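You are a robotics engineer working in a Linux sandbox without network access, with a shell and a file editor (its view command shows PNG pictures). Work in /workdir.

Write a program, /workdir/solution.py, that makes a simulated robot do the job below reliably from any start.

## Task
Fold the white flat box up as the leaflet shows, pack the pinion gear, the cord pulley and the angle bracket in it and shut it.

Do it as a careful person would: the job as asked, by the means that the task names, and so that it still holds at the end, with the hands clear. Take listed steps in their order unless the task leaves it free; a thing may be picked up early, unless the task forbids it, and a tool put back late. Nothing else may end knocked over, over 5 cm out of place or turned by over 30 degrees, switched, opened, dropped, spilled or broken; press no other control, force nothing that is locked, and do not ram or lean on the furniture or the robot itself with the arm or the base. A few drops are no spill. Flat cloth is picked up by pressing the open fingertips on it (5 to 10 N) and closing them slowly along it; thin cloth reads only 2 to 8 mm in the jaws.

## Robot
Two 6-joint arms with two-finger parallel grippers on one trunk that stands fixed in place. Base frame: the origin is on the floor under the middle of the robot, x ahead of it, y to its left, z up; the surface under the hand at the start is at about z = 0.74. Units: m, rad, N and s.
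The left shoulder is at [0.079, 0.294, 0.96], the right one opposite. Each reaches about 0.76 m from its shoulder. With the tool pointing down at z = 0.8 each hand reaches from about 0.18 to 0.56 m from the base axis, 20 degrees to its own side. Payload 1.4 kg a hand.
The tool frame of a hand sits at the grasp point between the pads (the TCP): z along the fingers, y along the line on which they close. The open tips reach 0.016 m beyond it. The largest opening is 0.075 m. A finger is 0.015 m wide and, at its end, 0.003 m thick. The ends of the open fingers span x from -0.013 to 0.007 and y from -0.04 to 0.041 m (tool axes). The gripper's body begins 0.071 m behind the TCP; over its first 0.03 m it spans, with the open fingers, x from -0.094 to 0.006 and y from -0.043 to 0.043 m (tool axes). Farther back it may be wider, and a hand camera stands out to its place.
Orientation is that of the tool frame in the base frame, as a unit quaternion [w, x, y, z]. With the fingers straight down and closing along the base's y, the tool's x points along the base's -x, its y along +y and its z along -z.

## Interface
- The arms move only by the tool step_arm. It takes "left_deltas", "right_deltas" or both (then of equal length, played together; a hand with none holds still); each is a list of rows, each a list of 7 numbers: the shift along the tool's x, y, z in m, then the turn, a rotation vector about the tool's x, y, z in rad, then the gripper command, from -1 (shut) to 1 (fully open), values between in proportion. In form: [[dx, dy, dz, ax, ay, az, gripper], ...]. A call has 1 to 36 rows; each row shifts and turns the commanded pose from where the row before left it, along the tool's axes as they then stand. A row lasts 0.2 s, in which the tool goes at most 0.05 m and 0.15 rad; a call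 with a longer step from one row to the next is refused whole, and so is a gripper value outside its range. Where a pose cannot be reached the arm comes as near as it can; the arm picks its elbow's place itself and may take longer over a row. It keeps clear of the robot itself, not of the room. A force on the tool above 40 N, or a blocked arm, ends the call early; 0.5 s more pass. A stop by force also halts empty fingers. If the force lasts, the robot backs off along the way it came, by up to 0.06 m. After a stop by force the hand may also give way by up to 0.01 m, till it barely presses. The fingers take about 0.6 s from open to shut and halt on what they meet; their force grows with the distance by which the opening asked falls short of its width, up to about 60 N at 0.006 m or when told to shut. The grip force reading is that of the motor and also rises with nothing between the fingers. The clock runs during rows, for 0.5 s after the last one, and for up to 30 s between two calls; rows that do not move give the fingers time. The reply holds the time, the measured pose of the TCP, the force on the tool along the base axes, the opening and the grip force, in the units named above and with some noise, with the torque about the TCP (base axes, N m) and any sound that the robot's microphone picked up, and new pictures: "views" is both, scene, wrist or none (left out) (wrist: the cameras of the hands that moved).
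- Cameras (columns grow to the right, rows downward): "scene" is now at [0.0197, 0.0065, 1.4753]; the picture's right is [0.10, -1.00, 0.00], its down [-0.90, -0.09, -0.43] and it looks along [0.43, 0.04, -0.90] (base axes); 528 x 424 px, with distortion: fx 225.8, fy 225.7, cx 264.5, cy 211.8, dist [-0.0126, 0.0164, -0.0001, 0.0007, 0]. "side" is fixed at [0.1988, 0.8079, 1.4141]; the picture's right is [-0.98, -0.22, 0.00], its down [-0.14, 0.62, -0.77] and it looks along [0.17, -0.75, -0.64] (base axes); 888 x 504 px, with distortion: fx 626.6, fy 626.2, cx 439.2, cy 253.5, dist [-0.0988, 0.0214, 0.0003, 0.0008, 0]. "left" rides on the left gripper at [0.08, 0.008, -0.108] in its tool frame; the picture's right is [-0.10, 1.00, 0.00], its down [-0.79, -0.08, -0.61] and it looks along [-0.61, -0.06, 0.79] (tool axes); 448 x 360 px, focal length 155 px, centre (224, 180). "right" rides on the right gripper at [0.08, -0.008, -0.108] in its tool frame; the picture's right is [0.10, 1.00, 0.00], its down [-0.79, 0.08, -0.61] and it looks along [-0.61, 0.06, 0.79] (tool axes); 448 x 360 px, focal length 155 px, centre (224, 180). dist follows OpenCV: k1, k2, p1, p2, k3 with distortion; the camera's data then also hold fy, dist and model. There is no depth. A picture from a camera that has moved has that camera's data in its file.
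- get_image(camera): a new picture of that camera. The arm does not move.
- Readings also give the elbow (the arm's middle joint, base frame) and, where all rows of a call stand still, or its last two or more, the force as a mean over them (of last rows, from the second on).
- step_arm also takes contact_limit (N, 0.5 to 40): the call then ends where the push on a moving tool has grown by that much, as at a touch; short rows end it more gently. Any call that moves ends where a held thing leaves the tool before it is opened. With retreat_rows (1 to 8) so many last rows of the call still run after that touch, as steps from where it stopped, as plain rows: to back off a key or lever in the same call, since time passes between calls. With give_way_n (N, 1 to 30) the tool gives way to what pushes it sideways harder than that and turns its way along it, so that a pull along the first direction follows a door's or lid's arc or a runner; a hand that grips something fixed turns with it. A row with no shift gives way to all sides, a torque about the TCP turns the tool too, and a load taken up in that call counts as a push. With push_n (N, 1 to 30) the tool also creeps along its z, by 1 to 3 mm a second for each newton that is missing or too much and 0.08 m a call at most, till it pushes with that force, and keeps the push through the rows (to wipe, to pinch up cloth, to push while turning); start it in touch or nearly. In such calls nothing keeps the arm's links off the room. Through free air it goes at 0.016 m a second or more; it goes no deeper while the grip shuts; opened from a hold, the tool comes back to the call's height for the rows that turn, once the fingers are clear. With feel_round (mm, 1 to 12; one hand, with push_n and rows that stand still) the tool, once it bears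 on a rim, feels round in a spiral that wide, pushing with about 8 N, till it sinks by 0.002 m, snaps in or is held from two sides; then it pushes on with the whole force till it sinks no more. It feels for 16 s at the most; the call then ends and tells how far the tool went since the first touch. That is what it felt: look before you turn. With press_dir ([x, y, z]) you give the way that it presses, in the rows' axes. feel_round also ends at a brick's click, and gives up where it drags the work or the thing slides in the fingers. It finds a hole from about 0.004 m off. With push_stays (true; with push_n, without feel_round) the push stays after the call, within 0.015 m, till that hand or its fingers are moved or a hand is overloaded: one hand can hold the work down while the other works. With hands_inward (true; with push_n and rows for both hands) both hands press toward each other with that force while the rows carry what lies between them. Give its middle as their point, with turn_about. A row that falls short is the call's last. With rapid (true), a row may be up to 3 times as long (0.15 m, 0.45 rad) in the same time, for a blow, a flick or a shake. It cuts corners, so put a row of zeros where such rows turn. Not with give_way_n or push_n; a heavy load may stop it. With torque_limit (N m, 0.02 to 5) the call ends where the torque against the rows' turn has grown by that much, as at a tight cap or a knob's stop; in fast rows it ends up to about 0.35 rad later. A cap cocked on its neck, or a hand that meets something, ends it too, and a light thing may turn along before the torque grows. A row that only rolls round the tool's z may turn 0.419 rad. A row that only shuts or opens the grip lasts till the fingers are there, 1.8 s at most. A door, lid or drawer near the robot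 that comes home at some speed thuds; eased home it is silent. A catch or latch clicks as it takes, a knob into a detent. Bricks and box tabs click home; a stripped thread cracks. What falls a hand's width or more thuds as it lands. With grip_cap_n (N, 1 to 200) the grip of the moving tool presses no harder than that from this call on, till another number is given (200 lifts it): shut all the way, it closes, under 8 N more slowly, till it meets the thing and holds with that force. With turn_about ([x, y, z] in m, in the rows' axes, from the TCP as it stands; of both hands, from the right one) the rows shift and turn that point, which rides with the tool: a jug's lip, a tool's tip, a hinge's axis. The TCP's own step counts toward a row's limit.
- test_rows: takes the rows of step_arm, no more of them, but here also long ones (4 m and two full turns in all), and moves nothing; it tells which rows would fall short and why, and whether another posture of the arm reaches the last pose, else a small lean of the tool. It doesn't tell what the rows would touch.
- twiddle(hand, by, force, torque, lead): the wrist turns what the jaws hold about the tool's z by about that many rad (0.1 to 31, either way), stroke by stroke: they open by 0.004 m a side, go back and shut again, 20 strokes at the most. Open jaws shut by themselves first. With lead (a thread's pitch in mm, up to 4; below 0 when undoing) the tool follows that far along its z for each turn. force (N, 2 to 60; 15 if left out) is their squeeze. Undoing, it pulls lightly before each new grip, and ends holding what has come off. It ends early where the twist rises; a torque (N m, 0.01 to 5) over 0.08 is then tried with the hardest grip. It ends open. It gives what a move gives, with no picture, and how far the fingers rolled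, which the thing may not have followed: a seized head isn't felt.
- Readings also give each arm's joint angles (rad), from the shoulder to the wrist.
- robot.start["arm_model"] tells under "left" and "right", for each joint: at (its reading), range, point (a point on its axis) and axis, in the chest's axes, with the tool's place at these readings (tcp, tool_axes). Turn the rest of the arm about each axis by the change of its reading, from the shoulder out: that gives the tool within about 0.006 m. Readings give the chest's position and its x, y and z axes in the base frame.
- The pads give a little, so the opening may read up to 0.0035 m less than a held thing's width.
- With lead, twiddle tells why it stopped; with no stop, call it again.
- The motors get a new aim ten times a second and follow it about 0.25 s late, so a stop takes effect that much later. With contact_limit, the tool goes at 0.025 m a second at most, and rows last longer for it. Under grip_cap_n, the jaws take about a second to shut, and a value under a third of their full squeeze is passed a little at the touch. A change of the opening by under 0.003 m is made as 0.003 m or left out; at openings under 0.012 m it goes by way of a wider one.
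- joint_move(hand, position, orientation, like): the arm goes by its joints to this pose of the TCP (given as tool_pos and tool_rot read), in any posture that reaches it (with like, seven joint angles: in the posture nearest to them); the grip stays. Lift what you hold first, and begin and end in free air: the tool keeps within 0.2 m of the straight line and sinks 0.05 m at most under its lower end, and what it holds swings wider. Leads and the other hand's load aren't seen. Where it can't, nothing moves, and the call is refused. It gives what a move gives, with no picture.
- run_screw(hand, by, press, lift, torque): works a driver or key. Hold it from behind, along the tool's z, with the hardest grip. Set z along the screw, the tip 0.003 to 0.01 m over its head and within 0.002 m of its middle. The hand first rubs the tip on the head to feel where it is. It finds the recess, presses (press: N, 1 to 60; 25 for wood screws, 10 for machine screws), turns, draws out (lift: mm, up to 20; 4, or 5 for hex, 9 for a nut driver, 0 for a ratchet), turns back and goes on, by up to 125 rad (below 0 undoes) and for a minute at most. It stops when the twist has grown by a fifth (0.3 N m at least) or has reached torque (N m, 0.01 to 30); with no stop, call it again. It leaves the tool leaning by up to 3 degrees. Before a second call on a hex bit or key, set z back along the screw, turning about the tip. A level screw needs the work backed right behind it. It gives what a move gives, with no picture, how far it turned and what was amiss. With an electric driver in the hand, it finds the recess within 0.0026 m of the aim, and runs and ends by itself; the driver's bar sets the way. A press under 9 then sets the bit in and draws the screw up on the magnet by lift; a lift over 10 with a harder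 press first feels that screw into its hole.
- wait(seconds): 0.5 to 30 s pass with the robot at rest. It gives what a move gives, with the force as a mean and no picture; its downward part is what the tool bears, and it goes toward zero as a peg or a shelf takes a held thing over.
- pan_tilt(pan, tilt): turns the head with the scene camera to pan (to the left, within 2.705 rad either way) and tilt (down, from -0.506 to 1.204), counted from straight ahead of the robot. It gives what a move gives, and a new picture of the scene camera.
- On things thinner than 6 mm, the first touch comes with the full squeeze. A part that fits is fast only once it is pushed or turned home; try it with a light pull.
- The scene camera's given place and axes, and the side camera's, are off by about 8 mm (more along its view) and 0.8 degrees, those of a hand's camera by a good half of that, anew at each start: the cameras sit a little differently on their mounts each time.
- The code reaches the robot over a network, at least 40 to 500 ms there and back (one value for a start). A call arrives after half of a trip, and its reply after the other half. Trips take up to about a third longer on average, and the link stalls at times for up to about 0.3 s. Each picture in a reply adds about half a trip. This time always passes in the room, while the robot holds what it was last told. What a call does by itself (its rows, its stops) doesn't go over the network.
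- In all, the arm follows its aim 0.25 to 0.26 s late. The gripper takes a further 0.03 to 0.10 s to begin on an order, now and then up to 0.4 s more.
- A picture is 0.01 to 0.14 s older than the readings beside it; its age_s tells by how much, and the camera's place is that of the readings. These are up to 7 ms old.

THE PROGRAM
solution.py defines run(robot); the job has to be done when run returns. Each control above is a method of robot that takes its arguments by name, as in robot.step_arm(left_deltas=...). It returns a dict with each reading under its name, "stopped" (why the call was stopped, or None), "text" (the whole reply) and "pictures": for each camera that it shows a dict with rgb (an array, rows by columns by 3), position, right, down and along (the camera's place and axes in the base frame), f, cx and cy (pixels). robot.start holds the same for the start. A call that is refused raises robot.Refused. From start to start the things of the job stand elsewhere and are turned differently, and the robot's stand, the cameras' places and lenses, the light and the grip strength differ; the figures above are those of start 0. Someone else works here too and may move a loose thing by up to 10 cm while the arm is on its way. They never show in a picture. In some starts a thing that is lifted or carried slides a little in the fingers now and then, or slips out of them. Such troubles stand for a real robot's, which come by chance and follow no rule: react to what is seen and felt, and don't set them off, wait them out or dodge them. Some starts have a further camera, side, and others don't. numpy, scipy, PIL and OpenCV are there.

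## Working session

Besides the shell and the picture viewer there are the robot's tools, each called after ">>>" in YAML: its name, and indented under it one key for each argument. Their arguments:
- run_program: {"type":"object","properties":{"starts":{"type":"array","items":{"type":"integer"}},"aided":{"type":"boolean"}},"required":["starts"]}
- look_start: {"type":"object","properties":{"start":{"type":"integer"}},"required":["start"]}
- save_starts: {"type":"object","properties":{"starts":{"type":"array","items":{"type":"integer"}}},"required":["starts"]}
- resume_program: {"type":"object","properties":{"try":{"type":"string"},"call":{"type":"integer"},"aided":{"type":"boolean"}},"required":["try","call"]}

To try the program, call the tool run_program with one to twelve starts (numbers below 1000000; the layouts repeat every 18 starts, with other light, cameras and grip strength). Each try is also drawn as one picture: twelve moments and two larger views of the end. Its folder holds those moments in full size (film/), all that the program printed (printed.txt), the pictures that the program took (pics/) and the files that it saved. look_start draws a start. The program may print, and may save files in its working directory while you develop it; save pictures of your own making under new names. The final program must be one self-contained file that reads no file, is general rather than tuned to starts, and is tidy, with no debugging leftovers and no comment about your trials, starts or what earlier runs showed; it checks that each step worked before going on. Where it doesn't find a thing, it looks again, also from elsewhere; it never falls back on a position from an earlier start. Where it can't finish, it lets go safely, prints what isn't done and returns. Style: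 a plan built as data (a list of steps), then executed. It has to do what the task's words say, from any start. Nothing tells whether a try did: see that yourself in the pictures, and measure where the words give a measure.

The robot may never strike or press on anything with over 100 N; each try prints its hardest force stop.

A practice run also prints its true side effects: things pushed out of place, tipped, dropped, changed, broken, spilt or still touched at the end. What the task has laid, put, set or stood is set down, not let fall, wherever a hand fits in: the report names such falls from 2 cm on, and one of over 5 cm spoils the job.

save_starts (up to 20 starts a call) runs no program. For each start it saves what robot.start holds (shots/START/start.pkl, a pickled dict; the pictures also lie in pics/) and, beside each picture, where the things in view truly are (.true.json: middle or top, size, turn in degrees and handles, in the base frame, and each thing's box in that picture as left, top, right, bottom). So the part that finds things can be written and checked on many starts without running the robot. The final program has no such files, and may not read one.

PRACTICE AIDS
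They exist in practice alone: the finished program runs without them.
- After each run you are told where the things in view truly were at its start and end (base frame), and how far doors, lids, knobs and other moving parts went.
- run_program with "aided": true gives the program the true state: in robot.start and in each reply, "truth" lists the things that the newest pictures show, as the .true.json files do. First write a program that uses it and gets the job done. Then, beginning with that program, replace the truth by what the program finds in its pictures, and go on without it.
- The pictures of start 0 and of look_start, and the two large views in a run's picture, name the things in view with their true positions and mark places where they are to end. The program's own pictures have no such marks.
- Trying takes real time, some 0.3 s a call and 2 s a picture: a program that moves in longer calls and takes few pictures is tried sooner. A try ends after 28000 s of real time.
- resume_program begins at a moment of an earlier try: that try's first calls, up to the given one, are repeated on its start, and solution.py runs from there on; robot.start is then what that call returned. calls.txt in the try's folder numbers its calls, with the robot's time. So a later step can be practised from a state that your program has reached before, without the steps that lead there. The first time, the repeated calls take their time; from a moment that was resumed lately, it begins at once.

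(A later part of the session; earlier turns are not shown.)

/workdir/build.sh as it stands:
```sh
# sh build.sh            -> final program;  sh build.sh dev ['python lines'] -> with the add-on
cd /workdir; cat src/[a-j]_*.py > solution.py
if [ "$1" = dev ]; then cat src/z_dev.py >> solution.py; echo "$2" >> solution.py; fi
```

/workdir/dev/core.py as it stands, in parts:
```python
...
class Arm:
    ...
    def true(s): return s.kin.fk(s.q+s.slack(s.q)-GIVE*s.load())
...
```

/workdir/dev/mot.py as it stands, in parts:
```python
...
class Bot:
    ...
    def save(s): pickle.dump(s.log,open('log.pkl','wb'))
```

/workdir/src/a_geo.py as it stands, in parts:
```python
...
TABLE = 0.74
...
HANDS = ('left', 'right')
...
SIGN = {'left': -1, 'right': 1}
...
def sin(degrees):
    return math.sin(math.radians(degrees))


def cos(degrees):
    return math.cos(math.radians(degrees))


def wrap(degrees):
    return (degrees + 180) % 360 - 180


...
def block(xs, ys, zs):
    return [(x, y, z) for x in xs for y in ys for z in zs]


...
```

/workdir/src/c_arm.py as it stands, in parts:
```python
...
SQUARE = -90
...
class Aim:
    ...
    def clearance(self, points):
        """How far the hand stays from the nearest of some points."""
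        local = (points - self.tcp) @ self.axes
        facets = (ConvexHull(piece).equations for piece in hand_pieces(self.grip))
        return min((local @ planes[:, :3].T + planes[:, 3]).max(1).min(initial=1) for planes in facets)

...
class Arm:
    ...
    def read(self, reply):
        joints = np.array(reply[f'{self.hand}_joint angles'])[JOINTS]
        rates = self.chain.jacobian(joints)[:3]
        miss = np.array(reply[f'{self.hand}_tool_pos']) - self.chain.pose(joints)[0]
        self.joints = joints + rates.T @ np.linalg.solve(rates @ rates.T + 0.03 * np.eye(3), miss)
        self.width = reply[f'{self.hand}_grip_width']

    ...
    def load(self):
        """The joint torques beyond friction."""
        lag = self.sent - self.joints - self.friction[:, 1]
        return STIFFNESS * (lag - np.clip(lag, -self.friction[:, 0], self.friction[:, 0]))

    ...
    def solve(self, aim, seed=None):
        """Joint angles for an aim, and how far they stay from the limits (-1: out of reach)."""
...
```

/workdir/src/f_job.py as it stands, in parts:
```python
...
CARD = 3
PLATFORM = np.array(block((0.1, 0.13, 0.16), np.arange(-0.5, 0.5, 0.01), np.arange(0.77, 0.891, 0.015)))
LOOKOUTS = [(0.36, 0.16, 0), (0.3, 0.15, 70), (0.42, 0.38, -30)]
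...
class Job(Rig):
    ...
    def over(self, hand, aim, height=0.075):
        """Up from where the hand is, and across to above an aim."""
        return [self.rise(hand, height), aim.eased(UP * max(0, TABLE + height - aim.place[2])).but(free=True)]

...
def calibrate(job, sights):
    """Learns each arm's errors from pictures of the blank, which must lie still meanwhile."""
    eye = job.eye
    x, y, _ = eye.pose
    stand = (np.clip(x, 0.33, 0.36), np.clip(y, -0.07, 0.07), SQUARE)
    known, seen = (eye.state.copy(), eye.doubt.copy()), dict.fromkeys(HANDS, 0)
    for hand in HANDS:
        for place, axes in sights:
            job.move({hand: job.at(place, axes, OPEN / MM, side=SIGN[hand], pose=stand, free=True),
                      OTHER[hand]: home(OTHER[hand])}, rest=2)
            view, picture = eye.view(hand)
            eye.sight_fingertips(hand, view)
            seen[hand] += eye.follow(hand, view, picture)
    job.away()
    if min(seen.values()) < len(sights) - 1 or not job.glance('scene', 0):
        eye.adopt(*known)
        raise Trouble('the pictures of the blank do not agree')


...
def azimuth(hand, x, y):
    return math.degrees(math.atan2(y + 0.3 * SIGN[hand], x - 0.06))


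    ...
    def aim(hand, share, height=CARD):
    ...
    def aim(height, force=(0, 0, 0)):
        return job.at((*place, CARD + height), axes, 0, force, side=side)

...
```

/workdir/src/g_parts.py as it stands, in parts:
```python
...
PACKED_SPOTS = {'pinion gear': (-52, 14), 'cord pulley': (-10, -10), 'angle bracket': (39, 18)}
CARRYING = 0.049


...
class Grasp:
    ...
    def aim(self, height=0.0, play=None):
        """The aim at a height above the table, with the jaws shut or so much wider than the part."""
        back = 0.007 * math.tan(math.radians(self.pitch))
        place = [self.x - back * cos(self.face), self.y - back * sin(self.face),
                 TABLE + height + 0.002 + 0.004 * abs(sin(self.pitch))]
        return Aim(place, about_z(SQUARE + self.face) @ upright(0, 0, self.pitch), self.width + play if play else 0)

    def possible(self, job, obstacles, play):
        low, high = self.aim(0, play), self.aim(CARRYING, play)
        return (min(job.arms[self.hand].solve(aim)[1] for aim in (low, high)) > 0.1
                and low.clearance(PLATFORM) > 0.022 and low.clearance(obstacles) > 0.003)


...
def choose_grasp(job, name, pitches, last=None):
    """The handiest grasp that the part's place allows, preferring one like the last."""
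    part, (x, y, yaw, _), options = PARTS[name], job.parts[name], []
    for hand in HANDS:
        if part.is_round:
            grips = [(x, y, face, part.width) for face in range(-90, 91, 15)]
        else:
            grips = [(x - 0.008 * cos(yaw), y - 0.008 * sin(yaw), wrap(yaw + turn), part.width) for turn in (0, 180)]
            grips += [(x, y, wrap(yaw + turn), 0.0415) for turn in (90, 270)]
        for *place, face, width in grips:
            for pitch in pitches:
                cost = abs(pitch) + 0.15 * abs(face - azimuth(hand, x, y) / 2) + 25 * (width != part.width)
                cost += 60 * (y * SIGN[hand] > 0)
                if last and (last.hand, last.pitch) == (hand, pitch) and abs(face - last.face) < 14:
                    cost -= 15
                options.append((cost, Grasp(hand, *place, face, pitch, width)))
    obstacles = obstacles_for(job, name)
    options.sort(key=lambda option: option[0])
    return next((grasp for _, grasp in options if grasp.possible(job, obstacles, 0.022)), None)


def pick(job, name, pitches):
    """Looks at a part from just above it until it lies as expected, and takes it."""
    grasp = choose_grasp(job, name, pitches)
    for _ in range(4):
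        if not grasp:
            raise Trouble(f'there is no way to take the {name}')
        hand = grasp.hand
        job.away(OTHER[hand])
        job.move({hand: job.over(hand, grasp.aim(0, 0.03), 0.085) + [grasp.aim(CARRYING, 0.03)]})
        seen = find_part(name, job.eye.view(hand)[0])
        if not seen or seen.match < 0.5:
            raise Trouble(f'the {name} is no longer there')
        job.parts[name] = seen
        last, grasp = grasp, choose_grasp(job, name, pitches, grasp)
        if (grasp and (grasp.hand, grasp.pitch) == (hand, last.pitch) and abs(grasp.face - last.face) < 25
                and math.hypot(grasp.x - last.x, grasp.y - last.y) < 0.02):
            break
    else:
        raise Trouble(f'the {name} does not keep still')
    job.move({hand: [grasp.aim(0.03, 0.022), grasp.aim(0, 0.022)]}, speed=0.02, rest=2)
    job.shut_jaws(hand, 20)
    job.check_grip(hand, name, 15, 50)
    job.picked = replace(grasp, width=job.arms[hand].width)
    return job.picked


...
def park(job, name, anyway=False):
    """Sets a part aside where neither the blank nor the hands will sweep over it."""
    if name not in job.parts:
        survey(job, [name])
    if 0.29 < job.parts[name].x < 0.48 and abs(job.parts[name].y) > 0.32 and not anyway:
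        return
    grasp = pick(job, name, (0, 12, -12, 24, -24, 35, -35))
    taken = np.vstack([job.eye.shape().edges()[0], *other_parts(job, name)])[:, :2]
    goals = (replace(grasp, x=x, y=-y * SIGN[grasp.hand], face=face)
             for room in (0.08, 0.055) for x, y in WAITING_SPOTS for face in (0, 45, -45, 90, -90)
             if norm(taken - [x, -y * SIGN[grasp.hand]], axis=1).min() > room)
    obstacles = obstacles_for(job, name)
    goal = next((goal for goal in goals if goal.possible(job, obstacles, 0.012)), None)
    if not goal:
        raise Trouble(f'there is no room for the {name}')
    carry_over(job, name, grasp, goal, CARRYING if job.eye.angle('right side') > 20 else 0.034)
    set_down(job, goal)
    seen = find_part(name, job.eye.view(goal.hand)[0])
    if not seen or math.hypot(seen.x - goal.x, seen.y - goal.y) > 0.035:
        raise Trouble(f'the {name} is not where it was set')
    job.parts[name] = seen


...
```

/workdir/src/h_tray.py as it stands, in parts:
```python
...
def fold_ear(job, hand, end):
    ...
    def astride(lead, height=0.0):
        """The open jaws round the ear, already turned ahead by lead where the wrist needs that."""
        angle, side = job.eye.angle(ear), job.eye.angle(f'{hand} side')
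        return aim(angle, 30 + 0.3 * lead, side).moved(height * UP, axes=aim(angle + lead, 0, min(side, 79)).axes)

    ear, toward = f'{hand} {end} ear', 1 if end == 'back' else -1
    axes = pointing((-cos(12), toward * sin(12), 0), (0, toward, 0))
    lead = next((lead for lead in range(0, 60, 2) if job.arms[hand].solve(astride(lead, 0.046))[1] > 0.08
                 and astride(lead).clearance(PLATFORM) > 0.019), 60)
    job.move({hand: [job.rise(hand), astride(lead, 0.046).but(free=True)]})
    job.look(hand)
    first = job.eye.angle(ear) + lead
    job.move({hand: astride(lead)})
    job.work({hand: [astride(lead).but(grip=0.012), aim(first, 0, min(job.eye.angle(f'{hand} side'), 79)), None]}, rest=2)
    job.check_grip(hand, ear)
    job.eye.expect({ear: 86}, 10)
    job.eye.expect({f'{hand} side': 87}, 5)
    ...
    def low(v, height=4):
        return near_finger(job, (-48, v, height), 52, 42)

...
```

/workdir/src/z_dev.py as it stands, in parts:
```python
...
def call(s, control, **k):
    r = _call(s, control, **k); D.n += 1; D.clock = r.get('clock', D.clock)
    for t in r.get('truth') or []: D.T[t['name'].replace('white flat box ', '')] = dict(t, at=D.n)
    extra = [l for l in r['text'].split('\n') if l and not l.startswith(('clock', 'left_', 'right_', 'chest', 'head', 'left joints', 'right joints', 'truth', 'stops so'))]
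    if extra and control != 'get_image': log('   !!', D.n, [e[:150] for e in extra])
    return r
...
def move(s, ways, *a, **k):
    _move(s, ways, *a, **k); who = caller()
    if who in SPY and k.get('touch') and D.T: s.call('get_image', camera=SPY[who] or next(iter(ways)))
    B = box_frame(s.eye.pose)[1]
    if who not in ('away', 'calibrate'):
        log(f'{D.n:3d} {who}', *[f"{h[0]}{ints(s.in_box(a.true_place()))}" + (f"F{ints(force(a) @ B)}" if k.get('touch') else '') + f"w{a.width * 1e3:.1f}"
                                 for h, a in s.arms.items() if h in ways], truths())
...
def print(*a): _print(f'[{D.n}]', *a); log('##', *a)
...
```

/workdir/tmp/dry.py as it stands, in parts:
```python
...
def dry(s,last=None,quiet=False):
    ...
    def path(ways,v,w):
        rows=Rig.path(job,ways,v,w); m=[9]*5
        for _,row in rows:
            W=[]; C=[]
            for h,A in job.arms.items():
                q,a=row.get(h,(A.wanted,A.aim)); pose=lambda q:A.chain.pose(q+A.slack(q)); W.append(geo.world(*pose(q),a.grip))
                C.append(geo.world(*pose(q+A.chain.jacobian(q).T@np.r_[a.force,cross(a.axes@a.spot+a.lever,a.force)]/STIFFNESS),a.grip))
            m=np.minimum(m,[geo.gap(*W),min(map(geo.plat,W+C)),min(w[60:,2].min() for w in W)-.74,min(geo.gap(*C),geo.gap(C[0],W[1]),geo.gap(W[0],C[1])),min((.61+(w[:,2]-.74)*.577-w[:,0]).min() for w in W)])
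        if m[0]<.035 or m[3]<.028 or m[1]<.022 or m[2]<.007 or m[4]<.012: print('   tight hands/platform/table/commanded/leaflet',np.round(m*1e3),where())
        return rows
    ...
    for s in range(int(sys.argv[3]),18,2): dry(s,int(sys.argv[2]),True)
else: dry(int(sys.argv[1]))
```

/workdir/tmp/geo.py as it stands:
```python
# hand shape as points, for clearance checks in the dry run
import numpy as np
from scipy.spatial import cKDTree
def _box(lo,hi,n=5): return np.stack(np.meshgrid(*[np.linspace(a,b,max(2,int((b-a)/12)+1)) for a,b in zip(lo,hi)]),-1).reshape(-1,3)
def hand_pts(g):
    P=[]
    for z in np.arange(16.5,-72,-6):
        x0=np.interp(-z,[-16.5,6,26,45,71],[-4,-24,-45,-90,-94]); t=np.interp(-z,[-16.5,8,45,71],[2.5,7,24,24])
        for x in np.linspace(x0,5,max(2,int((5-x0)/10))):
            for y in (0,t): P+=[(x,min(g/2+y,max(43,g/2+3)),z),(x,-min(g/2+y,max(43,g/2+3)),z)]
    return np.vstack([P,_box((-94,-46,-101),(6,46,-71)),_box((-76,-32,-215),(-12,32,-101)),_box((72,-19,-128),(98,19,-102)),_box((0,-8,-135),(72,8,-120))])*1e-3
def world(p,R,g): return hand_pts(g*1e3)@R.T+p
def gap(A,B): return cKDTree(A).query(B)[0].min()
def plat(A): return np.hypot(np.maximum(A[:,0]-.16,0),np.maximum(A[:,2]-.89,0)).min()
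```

```bash
cd /workdir
python3 - <<'E'
import re
def sub(f,a,b):
    s=open(f).read(); assert s.count(a)==1,(f,a,s.count(a)); open(f,'w').write(s.replace(a,b))
sub('src/f_job.py',"block((0.1, 0.13, 0.16), np.arange(-0.5, 0.5, 0.01), np.arange(0.77, 0.891, 0.015))","block(np.linspace(0.08, 0.16, 9), np.arange(-0.5, 0.5, 0.008), np.linspace(0.8, 0.855, 6))")
sub('src/f_job.py',"""    stand = (np.clip(x, 0.33, 0.36), np.clip(y, -0.07, 0.07), SQUARE)
""","")
sub('src/f_job.py',"""    for hand in HANDS:
        for place, axes in sights:
""","""    for hand in HANDS:
        stand = (np.clip(x, 0.33, 0.36), SIGN[hand] * np.clip(SIGN[hand] * y, -0.07, 0.01), SQUARE)
        for place, axes in sights:
""")
sub('src/g_parts.py',"back = 0.007 * math.tan","back = (0.007 - height) * math.tan")
sub('src/g_parts.py',"""        low, high = self.aim(0, play), self.aim(CARRYING, play)
        return (min(job.arms[self.hand].solve(aim)[1] for aim in (low, high)) > 0.1
                and low.clearance(PLATFORM) > 0.022 and low.clearance(obstacles) > 0.003)
""","""        aims = self.aim(0, play), self.aim(CARRYING, play), self.aim(APPROACH, play)
        return (all(job.arms[self.hand].solve(aim)[1] > 0.1 and aim.clearance(PLATFORM) > 0.016 for aim in aims)
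                and aims[0].clearance(obstacles) > 0.003)
""")
sub('src/g_parts.py',"CARRYING = 0.049\n","CARRYING, APPROACH = 0.049, 0.075\n")
sub('src/g_parts.py',"""            grips = [(x, y, face, part.width) for face in range(-90, 91, 15)]
        else:
            grips = [(x - 0.008 * cos(yaw), y - 0.008 * sin(yaw), wrap(yaw + turn), part.width) for turn in (0, 180)]
            grips += [(x, y, wrap(yaw + turn), 0.0415) for turn in (90, 270)]
        for *place, face, width in grips:
            for pitch in pitches:
                cost = abs(pitch) + 0.15 * abs(face - azimuth(hand, x, y) / 2) + 25 * (width != part.width)
""","""            grips = [(x, y, face, part.width, 0) for face in range(-90, 91, 15)]
        else:
            grips = [(x - 0.008 * cos(yaw), y - 0.008 * sin(yaw), wrap(yaw + turn + skew), part.width, abs(skew))
                     for turn in (0, 180) for skew in (0, -10, 10, -20, 20)]
            grips += [(x, y, wrap(yaw + turn), 0.0415, 25) for turn in (90, 270)]
        for *place, face, width, awkward in grips:
            for pitch in pitches:
                cost = abs(pitch) + 0.15 * abs(face - azimuth(hand, x, y) / 2) + awkward
""")
sub('src/g_parts.py',"""        job.move({hand: job.over(hand, grasp.aim(0, 0.03), 0.085) + [grasp.aim(CARRYING, 0.03)]})
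""","""        job.move({hand: job.over(hand, grasp.aim(APPROACH, 0.022)) + [grasp.aim(CARRYING, 0.022)]})
""")
sub('src/g_parts.py',"24, -24, 35, -35","24, -24, 33, -33")
sub('src/h_tray.py',"clearance(PLATFORM) > 0.019","clearance(PLATFORM) > 0.017")
sub('tmp/geo.py',"np.maximum(A[:,2]-.89,0)","np.maximum(np.maximum(A[:,2]-.855,.8-A[:,2]),0)")
sub('tmp/dry.py',"m[1]<.022","m[1]<.016")
E
(python3 tmp/dry.py all 22 0 > tmp/d0.txt 2>&1 &  python3 tmp/dry.py all 22 1 > tmp/d1.txt 2>&1; wait); cat tmp/d0.txt tmp/d1.txt | grep -v "face 0 pitch 0" | awk '{k=$0} /tight/{if(seen[$NF]++>1)next} {print}'
```

```text
   pinion gear: left face -60 pitch 0 w39 -> 0.320 0.360 face 0
   cord pulley: right face 15 pitch 0 w37 -> 0.320 -0.360 face 0
   angle bracket: right face -26 pitch -12 w28 -> 0.420 -0.360 face 0
0 ok 598
   angle bracket: right face -15 pitch 0 w28 -> 0.420 -0.360 face 0
2 ok 607
   pinion gear: left face -60 pitch 0 w39 -> 0.320 0.360 face 0
   cord pulley: right face 15 pitch 0 w37 -> 0.320 -0.360 face 0
   angle bracket: right face 12 pitch 12 w28 -> 0.420 -0.360 face 0
4 ok 594
   pinion gear: left face 60 pitch 0 w39 -> 0.320 0.360 face 0
   cord pulley: right face 15 pitch 0 w37 -> 0.320 -0.360 face 0
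   angle bracket: right face -17 pitch 12 w42 -> 0.420 -0.360 face 0
   angle bracket: right face -90 pitch 0 w28 -> 0.402 -0.012 face 0
6 ok 599
   pinion gear: left face -15 pitch 0 w39 -> 0.320 0.360 face 0
   angle bracket: right face -70 pitch 0 w28 -> 0.402 -0.012 face 0
8 ok 581
   pinion gear: left face -15 pitch 0 w39 -> 0.320 0.360 face 0
   angle bracket: right face 47 pitch 0 w28 -> 0.402 -0.012 face 0
10 ok 603
   pinion gear: left face -15 pitch 0 w39 -> 0.320 0.360 face 0
   angle bracket: right face -14 pitch 12 w28 -> 0.420 -0.360 face 0
12 ok 594
   pinion gear: left face -15 pitch 0 w39 -> 0.320 0.360 face 0
   cord pulley: right face 75 pitch 0 w37 -> 0.320 -0.360 face 0
   angle bracket: right face 9 pitch 0 w28 -> 0.420 -0.360 face 0
14 ok 595
   cord pulley: right face 15 pitch 0 w37 -> 0.320 -0.360 face 0
   angle bracket: right face 66 pitch 0 w28 -> 0.420 -0.360 face 0
16 ok 594
   cord pulley: right face 15 pitch 0 w37 -> 0.320 -0.360 face 0
   angle bracket: right face 26 pitch 24 w28 -> 0.420 -0.360 face 45
   angle bracket: right face 65 pitch 0 w28 -> 0.402 -0.012 face 0
1 ok 595
   pinion gear: left face -15 pitch 12 w39 -> 0.320 0.360 face 0
   angle bracket: right face 15 pitch 12 w28 -> 0.420 -0.360 face 0
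3 ok 594
   pinion gear: left face -15 pitch 0 w39 -> 0.320 0.360 face 0
   cord pulley: right face 0 pitch 12 w37 -> 0.320 -0.360 face 0
   angle bracket: right face 76 pitch 0 w28 -> 0.420 -0.360 face 0
5 ok 594
   pinion gear: left face -60 pitch 0 w39 -> 0.320 0.360 face 0
   angle bracket: right face 61 pitch 0 w28 -> 0.420 -0.360 face 0
7 ok 595
   pinion gear: left face -15 pitch 0 w39 -> 0.320 0.360 face 0
   angle bracket: right face 73 pitch 0 w28 -> 0.402 -0.012 face 0
9 ok 581
   cord pulley: right face 45 pitch 0 w37 -> 0.320 -0.360 face 0
   angle bracket: right face 85 pitch 0 w28 -> 0.420 -0.360 face 0
11 ok 596
   cord pulley: right face 15 pitch 0 w37 -> 0.320 -0.360 face 0
   angle bracket: right face 65 pitch 0 w28 -> 0.420 -0.360 face 0
13 ok 583
   pinion gear: left face -15 pitch 0 w39 -> 0.320 0.360 face 0
   angle bracket: right face -3 pitch 0 w28 -> 0.420 -0.360 face 0
15 ok 593
   pinion gear: left face -15 pitch 0 w39 -> 0.320 0.360 face 0
   tight hands/platform/table/commanded/leaflet [527. 154.  37. 527.  -4.] pick:1422
   tight hands/platform/table/commanded/leaflet [526.  38.  54. 526.  10.] carry_over:1435
   cord pulley: right face 0 pitch -12 w37 -> 0.320 -0.360 face 0
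   angle bracket: right face 7 pitch 0 w28 -> 0.420 -0.360 face 0
17 ok 595
```

```bash
cd /workdir; python3 - <<'E'
def sub(f,a,b):
    s=open(f).read(); assert s.count(a)==1,(f,a,s.count(a)); open(f,'w').write(s.replace(a,b))
sub('src/g_parts.py',"""    return next((grasp for _, grasp in options if grasp.possible(job, obstacles, 0.022)), None)
""","""    return next((grasp for avoided in (np.vstack([obstacles, FAR_SIDE]), obstacles)
                 for _, grasp in options if grasp.possible(job, avoided, 0.022)), None)
""")
sub('src/g_parts.py',"CARRYING, APPROACH = 0.049, 0.075\n","""CARRYING, APPROACH = 0.049, 0.075
FAR_SIDE = np.array([(0.6 + z / 2, y, TABLE + z) for y in np.arange(-0.5, 0.5, 0.02) for z in np.arange(0.02, 0.2, 0.02)])
""")
E
sed -i 's/^else: dry(int(sys.argv\[1\]))/else: dry(int(sys.argv[1]),int(sys.argv[2]) if len(sys.argv)>2 else None)/' tmp/dry.py
python3 tmp/dry.py 17 5; python3 tmp/dry.py 2 5; python3 -c "
from PIL import Image
c=Image.new('RGB',(528*3,424*2))
for i,s in enumerate((17,2,10,13,14,0)): c.paste(Image.open(f'shots/{s}/pics/000_scene.png'),(528*(i%3),424*(i//3)))
c.save('tmp/a.png')"
```

```text
find the flat box 2s 1 calls 1 pics
learn the arms' errors 24s 8 calls 8 pics
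   pinion gear: left face -15 pitch 0 w39 -> 0.320 0.360 face 0
set the pinion gear aside 37s 14 calls 13 pics
   cord pulley: right face 0 pitch -33 w37 -> 0.320 -0.360 face -90
set the cord pulley aside 53s 21 calls 15 pics
   angle bracket: right face 7 pitch 0 w28 -> 0.420 -0.360 face 0
set the angle bracket aside 66s 27 calls 17 pics
17 ok 66
find the flat box 2s 1 calls 1 pics
learn the arms' errors 24s 8 calls 8 pics
   pinion gear: left face 0 pitch 0 w39 -> 0.320 0.360 face 0
set the pinion gear aside 36s 14 calls 13 pics
   cord pulley: right face 0 pitch 0 w37 -> 0.320 -0.360 face 0
set the cord pulley aside 51s 21 calls 15 pics
   angle bracket: right face -15 pitch 0 w28 -> 0.420 -0.360 face 0
set the angle bracket aside 64s 27 calls 17 pics
2 ok 64
```

View /workdir/tmp/a.png

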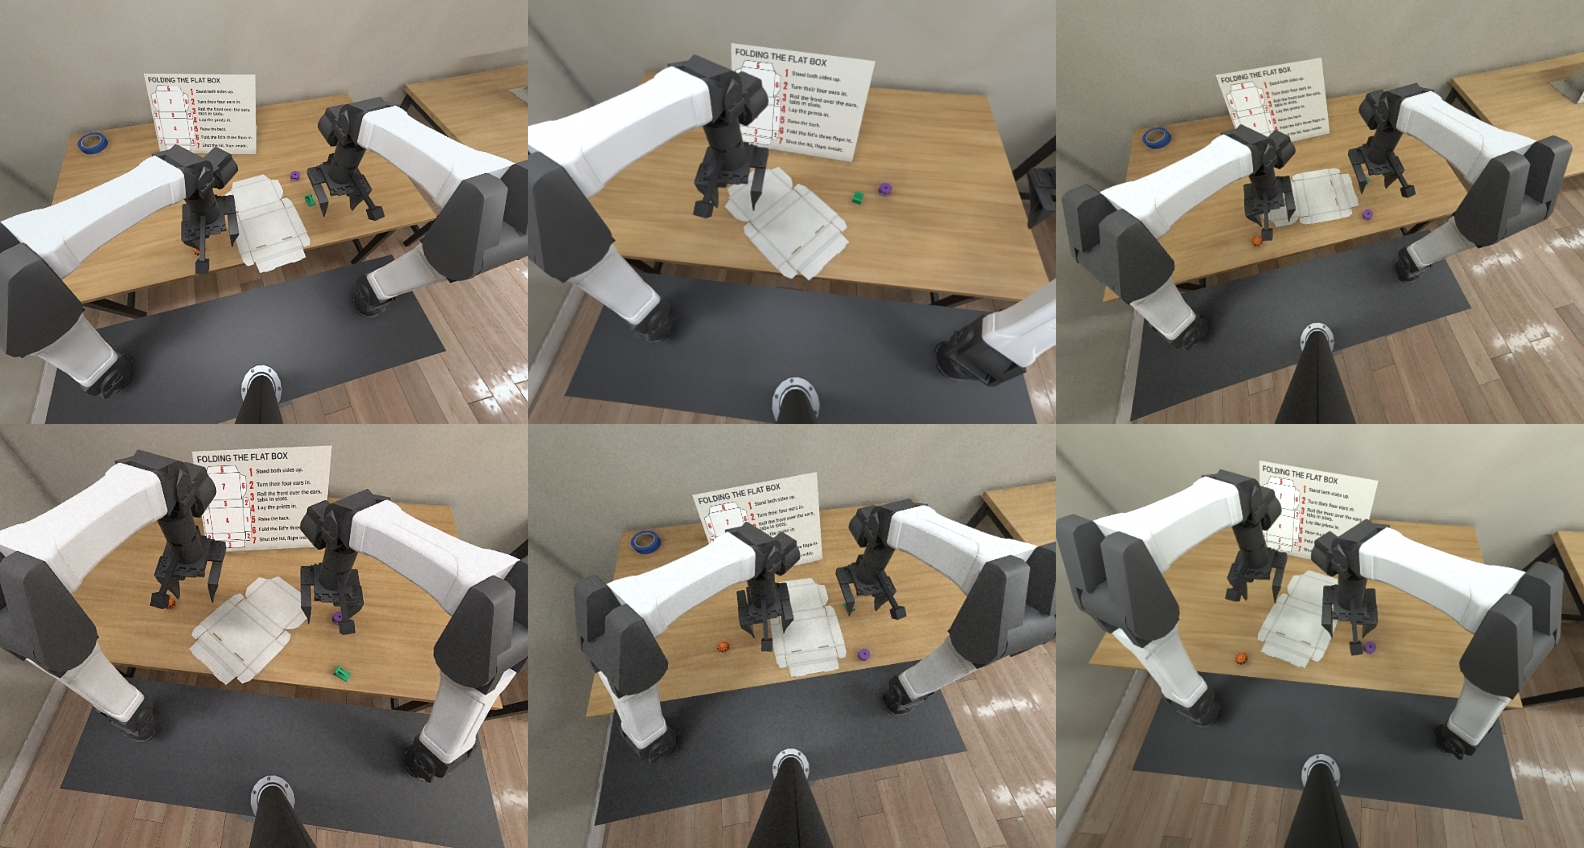

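```bash
cd /workdir; sed -i 's/for y in np.arange(-0.5, 0.5, 0.02) for z in np.arange(0.02/for y in np.arange(-0.22, 0.3, 0.02) for z in np.arange(0.02/' src/g_parts.py; python3 tmp/dry.py 17 5 | grep pulley; sh build.sh dev 'STOP=9; TRIES=2'
```

```text
   cord pulley: right face 0 pitch -12 w37 -> 0.320 -0.360 face 0
set the cord pulley aside 52s 21 calls 15 pics
```

>>> run_program:
  starts: [1,10,17]
  aided: true

```text
start 1: the program crashed; ended at 3 s after 2 calls; force stops 0; side effects: none; picture: runs/063_start1/film.png
truly, at the start (base frame, m): white flat box middle [0.288, 0.094, 0.741], turned -93.0 degrees; pinion gear middle [0.313, 0.309, 0.751], turned -137.0 degrees; white flat box inside top [0.29, 0.094, 0.743], turned -93.0 degrees; cord pulley middle [0.418, -0.144, 0.75], turned -120.0 degrees; angle bracket middle [0.197, -0.146, 0.751], turned 46.0 degrees; white flat box right side middle [0.283, -0.011, 0.741], turned to 0.0 degrees (shut 90.0, open 0.0); white flat box right front ear middle [0.202, -0.007, 0.741], turned to 0.0 degrees (shut 90.0, open 0.0); white flat box right back ear middle [0.364, -0.014, 0.741], turned to 0.0 degrees (shut 90.0, open 0.0); white flat box left side middle [0.293, 0.199, 0.741], turned to 0.0 degrees (shut 90.0, open 0.0); white flat box front wall middle [0.207, 0.098, 0.741], turned to -0.0 degrees (shut 90.0, open 0.0); white flat box wall top middle [0.185, 0.099, 0.741], turned to -0.0 degrees (shut 90.0, open 0.0); white flat box back wall middle [0.369, 0.09, 0.741], turned to -0.0 degrees (shut 90.0, open 0.0); white flat box left front ear middle [0.211, 0.202, 0.741], turned to 0.0 degrees (shut 90.0, open 0.0); white flat box left back ear middle [0.373, 0.195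, 0.741], turned to 0.0 degrees (shut 90.0, open 0.0); white flat box right lid wing middle [0.443, -0.009, 0.741], turned to 0.0 degrees (shut 90.0, open 0.0); white flat box inner wall middle [0.164, 0.1, 0.741], turned to 0.0 degrees (shut 90.0, open 0.0)
truly, at the end (base frame, m): white flat box middle [0.288, 0.094, 0.741], turned -93.0 degrees; pinion gear middle [0.313, 0.309, 0.751], turned -137.0 degrees; white flat box inside top [0.29, 0.094, 0.743], turned -93.0 degrees; cord pulley middle [0.418, -0.144, 0.75], turned -120.0 degrees; angle bracket middle [0.197, -0.146, 0.751], turned 46.0 degrees; white flat box left side middle [0.293, 0.199, 0.741], turned to 0.0 degrees (shut 90.0, open 0.0); white flat box left back ear middle [0.373, 0.195, 0.741], turned to 0.0 degrees (shut 90.0, open 0.0); white flat box left front ear middle [0.211, 0.202, 0.741], turned to 0.0 degrees (shut 90.0, open 0.0); white flat box left lid wing middle [0.452, 0.182, 0.741], turned to 0.0 degrees (shut 90.0, open 0.0); white flat box back wall middle [0.369, 0.09, 0.741], turned to -0.0 degrees (shut 90.0, open 0.0); white flat box front wall middle [0.207, 0.098, 0.741], turned to -0.0 degrees (shut 90.0, open 0.0); white flat box wall top middle [0.185, 0.099, 0.741], turned to -0.0 degrees (shut 90.0, open 0.0); white flat box inner wall middle [0.164, 0.1, 0.741], turned to 0.0 degrees (shut 90.0, open 0.0); white flat box lid middle [0.445, 0.087, 0.741], turned to -0.0 degrees (shut 90.0, open 0.0); white flat box right side middle [0.283, -0.011, 0.741], turned to 0.0 degrees (shut 90.0, open 0.0); white flat box right back ear middle [0.364, -0.014, 0.741], turned to 0.0 degrees (shut 90.0, open 0.0)
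truly, parts that move: white flat box right side turns from 90 (shut) to 0 (open) degrees: 0 at the start, 0 to 0 on the way, 0 at the end; white flat box right front ear turns from 90 (shut) to 0 (open) degrees: 0 at the start, 0 to 0 on the way, 0 at the end; white flat box right back ear turns from 90 (shut) to 0 (open) degrees: 0 at the start, 0 to 0 on the way, 0 at the end; white flat box left side turns from 90 (shut) to 0 (open) degrees: 0 at the start, 0 to 0 on the way, 0 at the end; white flat box front wall turns from 90 (shut) to 0 (open) degrees: -0 at the start, -0 to -0 on the way, -0 at the end; white flat box wall top turns from 90 (shut) to 0 (open) degrees: -0 at the start, -0 to -0 on the way, -0 at the end; white flat box back wall turns from 90 (shut) to 0 (open) degrees: -0 at the start, -0 to -0 on the way, -0 at the end; white flat box left front ear turns from 90 (shut) to 0 (open) degrees: 0 at the start, 0 to 0 on the way, 0 at the end
Traceback (most recent call last):
  File "solution.py", line 2140, in run
    execute(job, PLAN[first:STOP])
    ~~~~~~~^^^^^^^^^^^^^^^^^^^^^^^
  File "solution.py", line 2039, in execute
    if not attempt(job, step):
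           ~~~~~~~^^^^^^^^^^^
  File "solution.py", line 2129, in attempt
    return _attempt(job, step)
  File "solution.py", line 2030, in attempt
    step.skill(job, *step.arguments)
    ~~~~~~~~~~^^^^^^^^^^^^^^^^^^^^^^
  File "solution.py", line 1186, in find_box
    if job.eye.locate(camera, *job.eye.view(camera), range(-180, 180, 6), (0.37, 0), 0.24):
       ~~~~~~~~~~~~~~^^^^^^^^^^^^^^^^^^^^^^^^^^^^^^^^^^^^^^^^^^^^^^^^^^^^^^^^^^^^^^^^^^^^^
  File "solution.py", line 938, in locate
    if self.follow(name, copy.copy(view), picture, needed=0.7) and self.agreement[0] > most:
       ~~~~~~~~~~~^^^^^^^^^^^^^^^^^^^^^^^^^^^^^^^^^^^^^^^^^^^^
  File "solution.py", line 2113, in follow
    log(f'{D.n:3d}   see {name[0]} {"ok" if ok else "NO"} {s.agreement[0]:.0f}/{s.agreement[1]:.0f} d{ints((s.pose - p0) * [1e3, 1e3, 1])} e{miss}', *hs, truths())
                                                                                                                                                          ~~~~~~^^
  File "solution.py", line 2077, in truths
    key = np.array([t['now']] if n in HINGES else [*np.array(t['centre']) * 1e3, t.get('yaw', 0) * (n not in PARTS)])
                                                             ~^^^^^^^^^^
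KeyError: 'centre'

start 10: the program crashed; ended at 3 s after 2 calls; force stops 0; side effects: none; picture: runs/063_start10/film.png
truly, at the start (base frame, m): white flat box middle [0.445, -0.141, 0.741], turned -3.0 degrees; pinion gear middle [0.307, 0.138, 0.751], turned 80.0 degrees; white flat box inside top [0.445, -0.139, 0.743], turned -3.0 degrees; cord pulley middle [0.305, -0.295, 0.75], turned 50.0 degrees; angle bracket middle [0.47, -0.345, 0.751], turned -133.0 degrees; white flat box left lid wing middle [0.359, 0.024, 0.741], turned to 0.0 degrees (shut 90.0, open 0.0); white flat box left back ear middle [0.345, -0.055, 0.741], turned to 0.0 degrees (shut 90.0, open 0.0); white flat box left front ear middle [0.335, -0.217, 0.741], turned to 0.0 degrees (shut 90.0, open 0.0); white flat box left side middle [0.34, -0.135, 0.741], turned to 0.0 degrees (shut 90.0, open 0.0); white flat box lid middle [0.454, 0.016, 0.741], turned to -0.0 degrees (shut 90.0, open 0.0); white flat box inner wall middle [0.438, -0.265, 0.741], turned to 0.0 degrees (shut 90.0, open 0.0); white flat box wall top middle [0.439, -0.244, 0.741], turned to -0.0 degrees (shut 90.0, open 0.0); white flat box lid flap middle [0.459, 0.087, 0.741], turned to 0.0 degrees (shut 90.0, open 0.0); white flat box front wall middle [0.44, -0.222, 0.741], turned to -0.0 degrees (shut 90.0, open 0.0); white flat box back wall middle [0.45, -0.06, 0.741], turned to -0.0 degrees (shut 90.0, open 0.0); white flat box right lid wing middle [0.55, 0.013, 0.741], turned to 0.0 degrees (shut 90.0, open 0.0)
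truly, at the end (base frame, m): white flat box middle [0.445, -0.141, 0.741], turned -3.0 degrees; pinion gear middle [0.307, 0.138, 0.751], turned 80.0 degrees; white flat box inside top [0.445, -0.139, 0.743], turned -3.0 degrees; cord pulley middle [0.305, -0.295, 0.75], turned 50.0 degrees; angle bracket middle [0.47, -0.345, 0.751], turned -133.0 degrees; white flat box left front ear middle [0.335, -0.217, 0.741], turned to 0.0 degrees (shut 90.0, open 0.0); white flat box inner wall middle [0.438, -0.265, 0.741], turned to 0.0 degrees (shut 90.0, open 0.0); white flat box wall top middle [0.439, -0.244, 0.741], turned to -0.0 degrees (shut 90.0, open 0.0); white flat box front wall middle [0.44, -0.222, 0.741], turned to -0.0 degrees (shut 90.0, open 0.0); white flat box left side middle [0.34, -0.135, 0.741], turned to 0.0 degrees (shut 90.0, open 0.0); white flat box left back ear middle [0.345, -0.055, 0.741], turned to 0.0 degrees (shut 90.0, open 0.0); white flat box right front ear middle [0.545, -0.229, 0.741], turned to 0.0 degrees (shut 90.0, open 0.0); white flat box lid flap middle [0.459, 0.087, 0.741], turned to 0.0 degrees (shut 90.0, open 0.0); white flat box back wall middle [0.45, -0.06, 0.741], turned to -0.0 degrees (shut 90.0, open 0.0); white flat box left lid wing middle [0.359, 0.024, 0.741], turned to 0.0 degrees (shut 90.0, open 0.0); white flat box right side middle [0.55, -0.147, 0.741], turned to 0.0 degrees (shut 90.0, open 0.0)
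truly, parts that move: white flat box left lid wing turns from 90 (shut) to 0 (open) degrees: 0 at the start, 0 to 0 on the way, 0 at the end; white flat box left back ear turns from 90 (shut) to 0 (open) degrees: 0 at the start, 0 to 0 on the way, 0 at the end; white flat box left front ear turns from 90 (shut) to 0 (open) degrees: 0 at the start, 0 to 0 on the way, 0 at the end; white flat box left side turns from 90 (shut) to 0 (open) degrees: 0 at the start, 0 to 0 on the way, 0 at the end; white flat box lid turns from 90 (shut) to 0 (open) degrees: -0 at the start, -0 to -0 on the way, -0 at the end; white flat box inner wall turns from 90 (shut) to 0 (open) degrees: 0 at the start, 0 to 0 on the way, 0 at the end; white flat box wall top turns from 90 (shut) to 0 (open) degrees: -0 at the start, -0 to -0 on the way, -0 at the end; white flat box lid flap turns from 90 (shut) to 0 (open) degrees: 0 at the start, 0 to 0 on the way, 0 at the end
Traceback (most recent call last):
  File "solution.py", line 2140, in run
    execute(job, PLAN[first:STOP])
    ~~~~~~~^^^^^^^^^^^^^^^^^^^^^^^
  File "solution.py", line 2039, in execute
    if not attempt(job, step):
           ~~~~~~~^^^^^^^^^^^
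  File "solution.py", line 2129, in attempt
    return _attempt(job, step)
  File "solution.py", line 2030, in attempt
    step.skill(job, *step.arguments)
    ~~~~~~~~~~^^^^^^^^^^^^^^^^^^^^^^
  File "solution.py", line 1186, in find_box
    if job.eye.locate(camera, *job.eye.view(camera), range(-180, 180, 6), (0.37, 0), 0.24):
       ~~~~~~~~~~~~~~^^^^^^^^^^^^^^^^^^^^^^^^^^^^^^^^^^^^^^^^^^^^^^^^^^^^^^^^^^^^^^^^^^^^^
  File "solution.py", line 938, in locate
    if self.follow(name, copy.copy(view), picture, needed=0.7) and self.agreement[0] > most:
       ~~~~~~~~~~~^^^^^^^^^^^^^^^^^^^^^^^^^^^^^^^^^^^^^^^^^^^^
  File "solution.py", line 2113, in follow
    log(f'{D.n:3d}   see {name[0]} {"ok" if ok else "NO"} {s.agreement[0]:.0f}/{s.agreement[1]:.0f} d{ints((s.pose - p0) * [1e3, 1e3, 1])} e{miss}', *hs, truths())
                                                                                                                                                          ~~~~~~^^
  File "solution.py", line 2077, in truths
    key = np.array([t['now']] if n in HINGES else [*np.array(t['centre']) * 1e3, t.get('yaw', 0) * (n not in PARTS)])
                                                             ~^^^^^^^^^^
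KeyError: 'centre'

start 17: the program crashed; ended at 3 s after 2 calls; force stops 0; side effects: none; picture: runs/063_start17/film.png
truly, at the start (base frame, m): white flat box middle [0.382, -0.129, 0.741], turned -85.0 degrees; pinion gear middle [0.359, 0.118, 0.751], turned 151.0 degrees; white flat box inside top [0.384, -0.129, 0.743], turned -85.0 degrees; cord pulley middle [0.586, -0.293, 0.75], turned -74.0 degrees; angle bracket middle [0.459, -0.314, 0.751], turned -173.0 degrees; white flat box left front ear middle [0.291, -0.032, 0.741], turned to 0.0 degrees (shut 90.0, open 0.0); white flat box left side middle [0.372, -0.024, 0.741], turned to 0.0 degrees (shut 90.0, open 0.0); white flat box right front ear middle [0.311, -0.241, 0.741], turned to 0.0 degrees (shut 90.0, open 0.0); white flat box right side middle [0.392, -0.234, 0.741], turned to 0.0 degrees (shut 90.0, open 0.0); white flat box wall top middle [0.28, -0.139, 0.741], turned to -0.0 degrees (shut 90.0, open 0.0); white flat box front wall middle [0.301, -0.137, 0.741], turned to -0.0 degrees (shut 90.0, open 0.0); white flat box inner wall middle [0.258, -0.141, 0.741], turned to -0.0 degrees (shut 90.0, open 0.0); white flat box left back ear middle [0.452, -0.017, 0.741], turned to 0.0 degrees (shut 90.0, open 0.0); white flat box right back ear middle [0.472, -0.226, 0.741], turned to 0.0 degrees (shut 90.0, open 0.0); white flat box back wall middle [0.463, -0.121, 0.741], turned to -0.0 degrees (shut 90.0, open 0.0); white flat box left lid wing middle [0.532, -0.019, 0.741], turned to 0.0 degrees (shut 90.0, open 0.0)
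truly, at the end (base frame, m): white flat box middle [0.382, -0.129, 0.741], turned -85.0 degrees; pinion gear middle [0.359, 0.118, 0.751], turned 151.0 degrees; white flat box inside top [0.384, -0.129, 0.743], turned -85.0 degrees; cord pulley middle [0.586, -0.293, 0.75], turned -74.0 degrees; angle bracket middle [0.459, -0.314, 0.751], turned -173.0 degrees; white flat box right front ear middle [0.311, -0.241, 0.741], turned to 0.0 degrees (shut 90.0, open 0.0); white flat box right side middle [0.392, -0.234, 0.741], turned to 0.0 degrees (shut 90.0, open 0.0); white flat box wall top middle [0.28, -0.139, 0.741], turned to -0.0 degrees (shut 90.0, open 0.0); white flat box front wall middle [0.301, -0.137, 0.741], turned to -0.0 degrees (shut 90.0, open 0.0); white flat box inner wall middle [0.258, -0.141, 0.741], turned to -0.0 degrees (shut 90.0, open 0.0); white flat box right back ear middle [0.472, -0.226, 0.741], turned to 0.0 degrees (shut 90.0, open 0.0); white flat box back wall middle [0.463, -0.121, 0.741], turned to -0.0 degrees (shut 90.0, open 0.0); white flat box left front ear middle [0.291, -0.032, 0.741], turned to 0.0 degrees (shut 90.0, open 0.0); white flat box right lid wing middle [0.55, -0.209, 0.741], turned to 0.0 degrees (shut 90.0, open 0.0); white flat box left side middle [0.372, -0.024, 0.741], turned to 0.0 degrees (shut 90.0, open 0.0); white flat box lid middle [0.539, -0.114, 0.741], turned to -0.0 degrees (shut 90.0, open 0.0)
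truly, parts that move: white flat box left front ear turns from 90 (shut) to 0 (open) degrees: 0 at the start, 0 to 0 on the way, 0 at the end; white flat box left side turns from 90 (shut) to 0 (open) degrees: 0 at the start, 0 to 0 on the way, 0 at the end; white flat box right front ear turns from 90 (shut) to 0 (open) degrees: 0 at the start, 0 to 0 on the way, 0 at the end; white flat box right side turns from 90 (shut) to 0 (open) degrees: 0 at the start, 0 to 0 on the way, 0 at the end; white flat box wall top turns from 90 (shut) to 0 (open) degrees: -0 at the start, -0 to -0 on the way, -0 at the end; white flat box front wall turns from 90 (shut) to 0 (open) degrees: -0 at the start, -0 to -0 on the way, -0 at the end; white flat box inner wall turns from 90 (shut) to 0 (open) degrees: -0 at the start, -0 to -0 on the way, -0 at the end; white flat box left back ear turns from 90 (shut) to 0 (open) degrees: 0 at the start, 0 to 0 on the way, 0 at the end
Traceback (most recent call last):
  File "solution.py", line 2140, in run
    execute(job, PLAN[first:STOP])
    ~~~~~~~^^^^^^^^^^^^^^^^^^^^^^^
  File "solution.py", line 2039, in execute
    if not attempt(job, step):
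           ~~~~~~~^^^^^^^^^^^
  File "solution.py", line 2129, in attempt
    return _attempt(job, step)
  File "solution.py", line 2030, in attempt
    step.skill(job, *step.arguments)
    ~~~~~~~~~~^^^^^^^^^^^^^^^^^^^^^^
  File "solution.py", line 1186, in find_box
    if job.eye.locate(camera, *job.eye.view(camera), range(-180, 180, 6), (0.37, 0), 0.24):
       ~~~~~~~~~~~~~~^^^^^^^^^^^^^^^^^^^^^^^^^^^^^^^^^^^^^^^^^^^^^^^^^^^^^^^^^^^^^^^^^^^^^
  File "solution.py", line 938, in locate
    if self.follow(name, copy.copy(view), picture, needed=0.7) and self.agreement[0] > most:
       ~~~~~~~~~~~^^^^^^^^^^^^^^^^^^^^^^^^^^^^^^^^^^^^^^^^^^^^
  File "solution.py", line 2113, in follow
    log(f'{D.n:3d}   see {name[0]} {"ok" if ok else "NO"} {s.agreement[0]:.0f}/{s.agreement[1]:.0f} d{ints((s.pose - p0) * [1e3, 1e3, 1])} e{miss}', *hs, truths())
                                                                                                                                                          ~~~~~~^^
  File "solution.py", line 2077, in truths
    key = np.array([t['now']] if n in HINGES else [*np.array(t['centre']) * 1e3, t.get('yaw', 0) * (n not in PARTS)])
                                                             ~^^^^^^^^^^
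KeyError: 'centre'
```

```bash
cd /workdir; sed -i "s/    for t in r.get('truth') or \[\]: D.T\[/    for t in r.get('truth') or []:\n        if 'centre' in t: D.T[/" src/z_dev.py; python3 -c "
import json
for t in json.load(open('shots/1/pics/000_scene.true.json'))['things'][:6]: print({k:v for k,v in t.items() if k not in ('box','size')})"; sh build.sh dev 'STOP=11; TRIES=2'
```

```text
{'name': 'white flat box', 'centre': [0.288, 0.094, 0.741], 'yaw': -93.0, 'tilt': 0, 'foot_top_z': [0.74, 0.743]}
{'name': 'pinion gear', 'centre': [0.313, 0.309, 0.751], 'yaw': -137.0, 'tilt': 0, 'foot_top_z': [0.74, 0.762]}
{'name': 'white flat box inside', 'top': [0.29, 0.094, 0.743], 'yaw': -93.0}
{'name': 'cord pulley', 'centre': [0.418, -0.144, 0.75], 'yaw': -120.0, 'tilt': 0, 'foot_top_z': [0.74, 0.76]}
{'name': 'angle bracket', 'centre': [0.197, -0.146, 0.751], 'yaw': 46.0, 'tilt': 0, 'foot_top_z': [0.74, 0.762]}
{'name': 'white flat box right side', 'centre': [0.283, -0.011, 0.741], 'moves': 'turns', 'axis': [-1.0, 0.05, 0.0], 'pivot': [0.284, 0.007, 0.741], 'now': 0.0, 'shut_open': [90.0, 0.0]}
```

>>> run_program:
  starts: [1]
  aided: true

```text
start 1: the program ran to its end; ended at 91 s after 59 calls; force stops 0; side effects: none; picture: runs/064_start1/film.png
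truly, at the start (base frame, m): white flat box middle [0.288, 0.094, 0.741], turned -93.0 degrees; pinion gear middle [0.313, 0.309, 0.751], turned -137.0 degrees; white flat box inside top [0.29, 0.094, 0.743], turned -93.0 degrees; cord pulley middle [0.418, -0.144, 0.75], turned -120.0 degrees; angle bracket middle [0.197, -0.146, 0.751], turned 46.0 degrees; white flat box right side middle [0.283, -0.011, 0.741], turned to 0.0 degrees (shut 90.0, open 0.0); white flat box right front ear middle [0.202, -0.007, 0.741], turned to 0.0 degrees (shut 90.0, open 0.0); white flat box right back ear middle [0.364, -0.014, 0.741], turned to 0.0 degrees (shut 90.0, open 0.0); white flat box left side middle [0.293, 0.199, 0.741], turned to 0.0 degrees (shut 90.0, open 0.0); white flat box front wall middle [0.207, 0.098, 0.741], turned to -0.0 degrees (shut 90.0, open 0.0); white flat box wall top middle [0.185, 0.099, 0.741], turned to -0.0 degrees (shut 90.0, open 0.0); white flat box back wall middle [0.369, 0.09, 0.741], turned to -0.0 degrees (shut 90.0, open 0.0); white flat box left front ear middle [0.211, 0.202, 0.741], turned to 0.0 degrees (shut 90.0, open 0.0); white flat box left back ear middle [0.373, 0.195, 0.741], turned to 0.0 degrees (shut 90.0, open 0.0); white flat box right lid wing middle [0.443, -0.009, 0.741], turned to 0.0 degrees (shut 90.0, open 0.0); white flat box inner wall middle [0.164, 0.1, 0.741], turned to 0.0 degrees (shut 90.0, open 0.0)
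truly, at the end (base frame, m): white flat box middle [0.288, 0.094, 0.741], turned -93.0 degrees; pinion gear middle [0.313, 0.359, 0.751], turned -137.0 degrees; white flat box inside top [0.29, 0.094, 0.743], turned -93.0 degrees; cord pulley middle [0.315, -0.355, 0.75], turned -135.0 degrees; angle bracket middle [0.167, -0.234, 0.751], turned 49.0 degrees; white flat box left side middle [0.293, 0.199, 0.741], turned to 0.0 degrees (shut 90.0, open 0.0); white flat box left front ear middle [0.211, 0.202, 0.741], turned to 0.0 degrees (shut 90.0, open 0.0); white flat box left back ear middle [0.373, 0.195, 0.741], turned to 0.0 degrees (shut 90.0, open 0.0); white flat box left lid wing middle [0.452, 0.182, 0.741], turned to 0.0 degrees (shut 90.0, open 0.0); white flat box front wall middle [0.207, 0.098, 0.741], turned to -0.0 degrees (shut 90.0, open 0.0); white flat box back wall middle [0.369, 0.09, 0.741], turned to -0.0 degrees (shut 90.0, open 0.0); white flat box wall top middle [0.185, 0.099, 0.741], turned to -0.0 degrees (shut 90.0, open 0.0); white flat box inner wall middle [0.164, 0.1, 0.741], turned to 0.0 degrees (shut 90.0, open 0.0); white flat box lid middle [0.445, 0.087, 0.741], turned to -0.0 degrees (shut 90.0, open 0.0); white flat box right side middle [0.283, -0.011, 0.741], turned to 0.0 degrees (shut 90.0, open 0.0); white flat box right back ear middle [0.364, -0.014, 0.741], turned to 0.0 degrees (shut 90.0, open 0.0)
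truly, parts that move: white flat box right side turns from 90 (shut) to 0 (open) degrees: 0 at the start, 0 to 0 on the way, 0 at the end; white flat box right front ear turns from 90 (shut) to 0 (open) degrees: 0 at the start, 0 to 0 on the way, 0 at the end; white flat box right back ear turns from 90 (shut) to 0 (open) degrees: 0 at the start, 0 to 0 on the way, 0 at the end; white flat box left side turns from 90 (shut) to 0 (open) degrees: 0 at the start, 0 to 0 on the way, 0 at the end; white flat box front wall turns from 90 (shut) to 0 (open) degrees: -0 at the start, -0 to -0 on the way, -0 at the end; white flat box wall top turns from 90 (shut) to 0 (open) degrees: -0 at the start, -0 to -0 on the way, -0 at the end; white flat box back wall turns from 90 (shut) to 0 (open) degrees: -0 at the start, -0 to -0 on the way, -0 at the end; white flat box left front ear turns from 90 (shut) to 0 (open) degrees: 0 at the start, 0 to 0 on the way, 0 at the end
[38] Could not set the angle bracket aside: the angle bracket is no longer there
[56] Could not set the angle bracket aside: there is no way to take the angle bracket
[56] Not done: set the angle bracket aside; bring the box before the robot; refine the arms' errors; stand the right side up; stand the left side up; turn the right ears in; turn the left ears in.
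```

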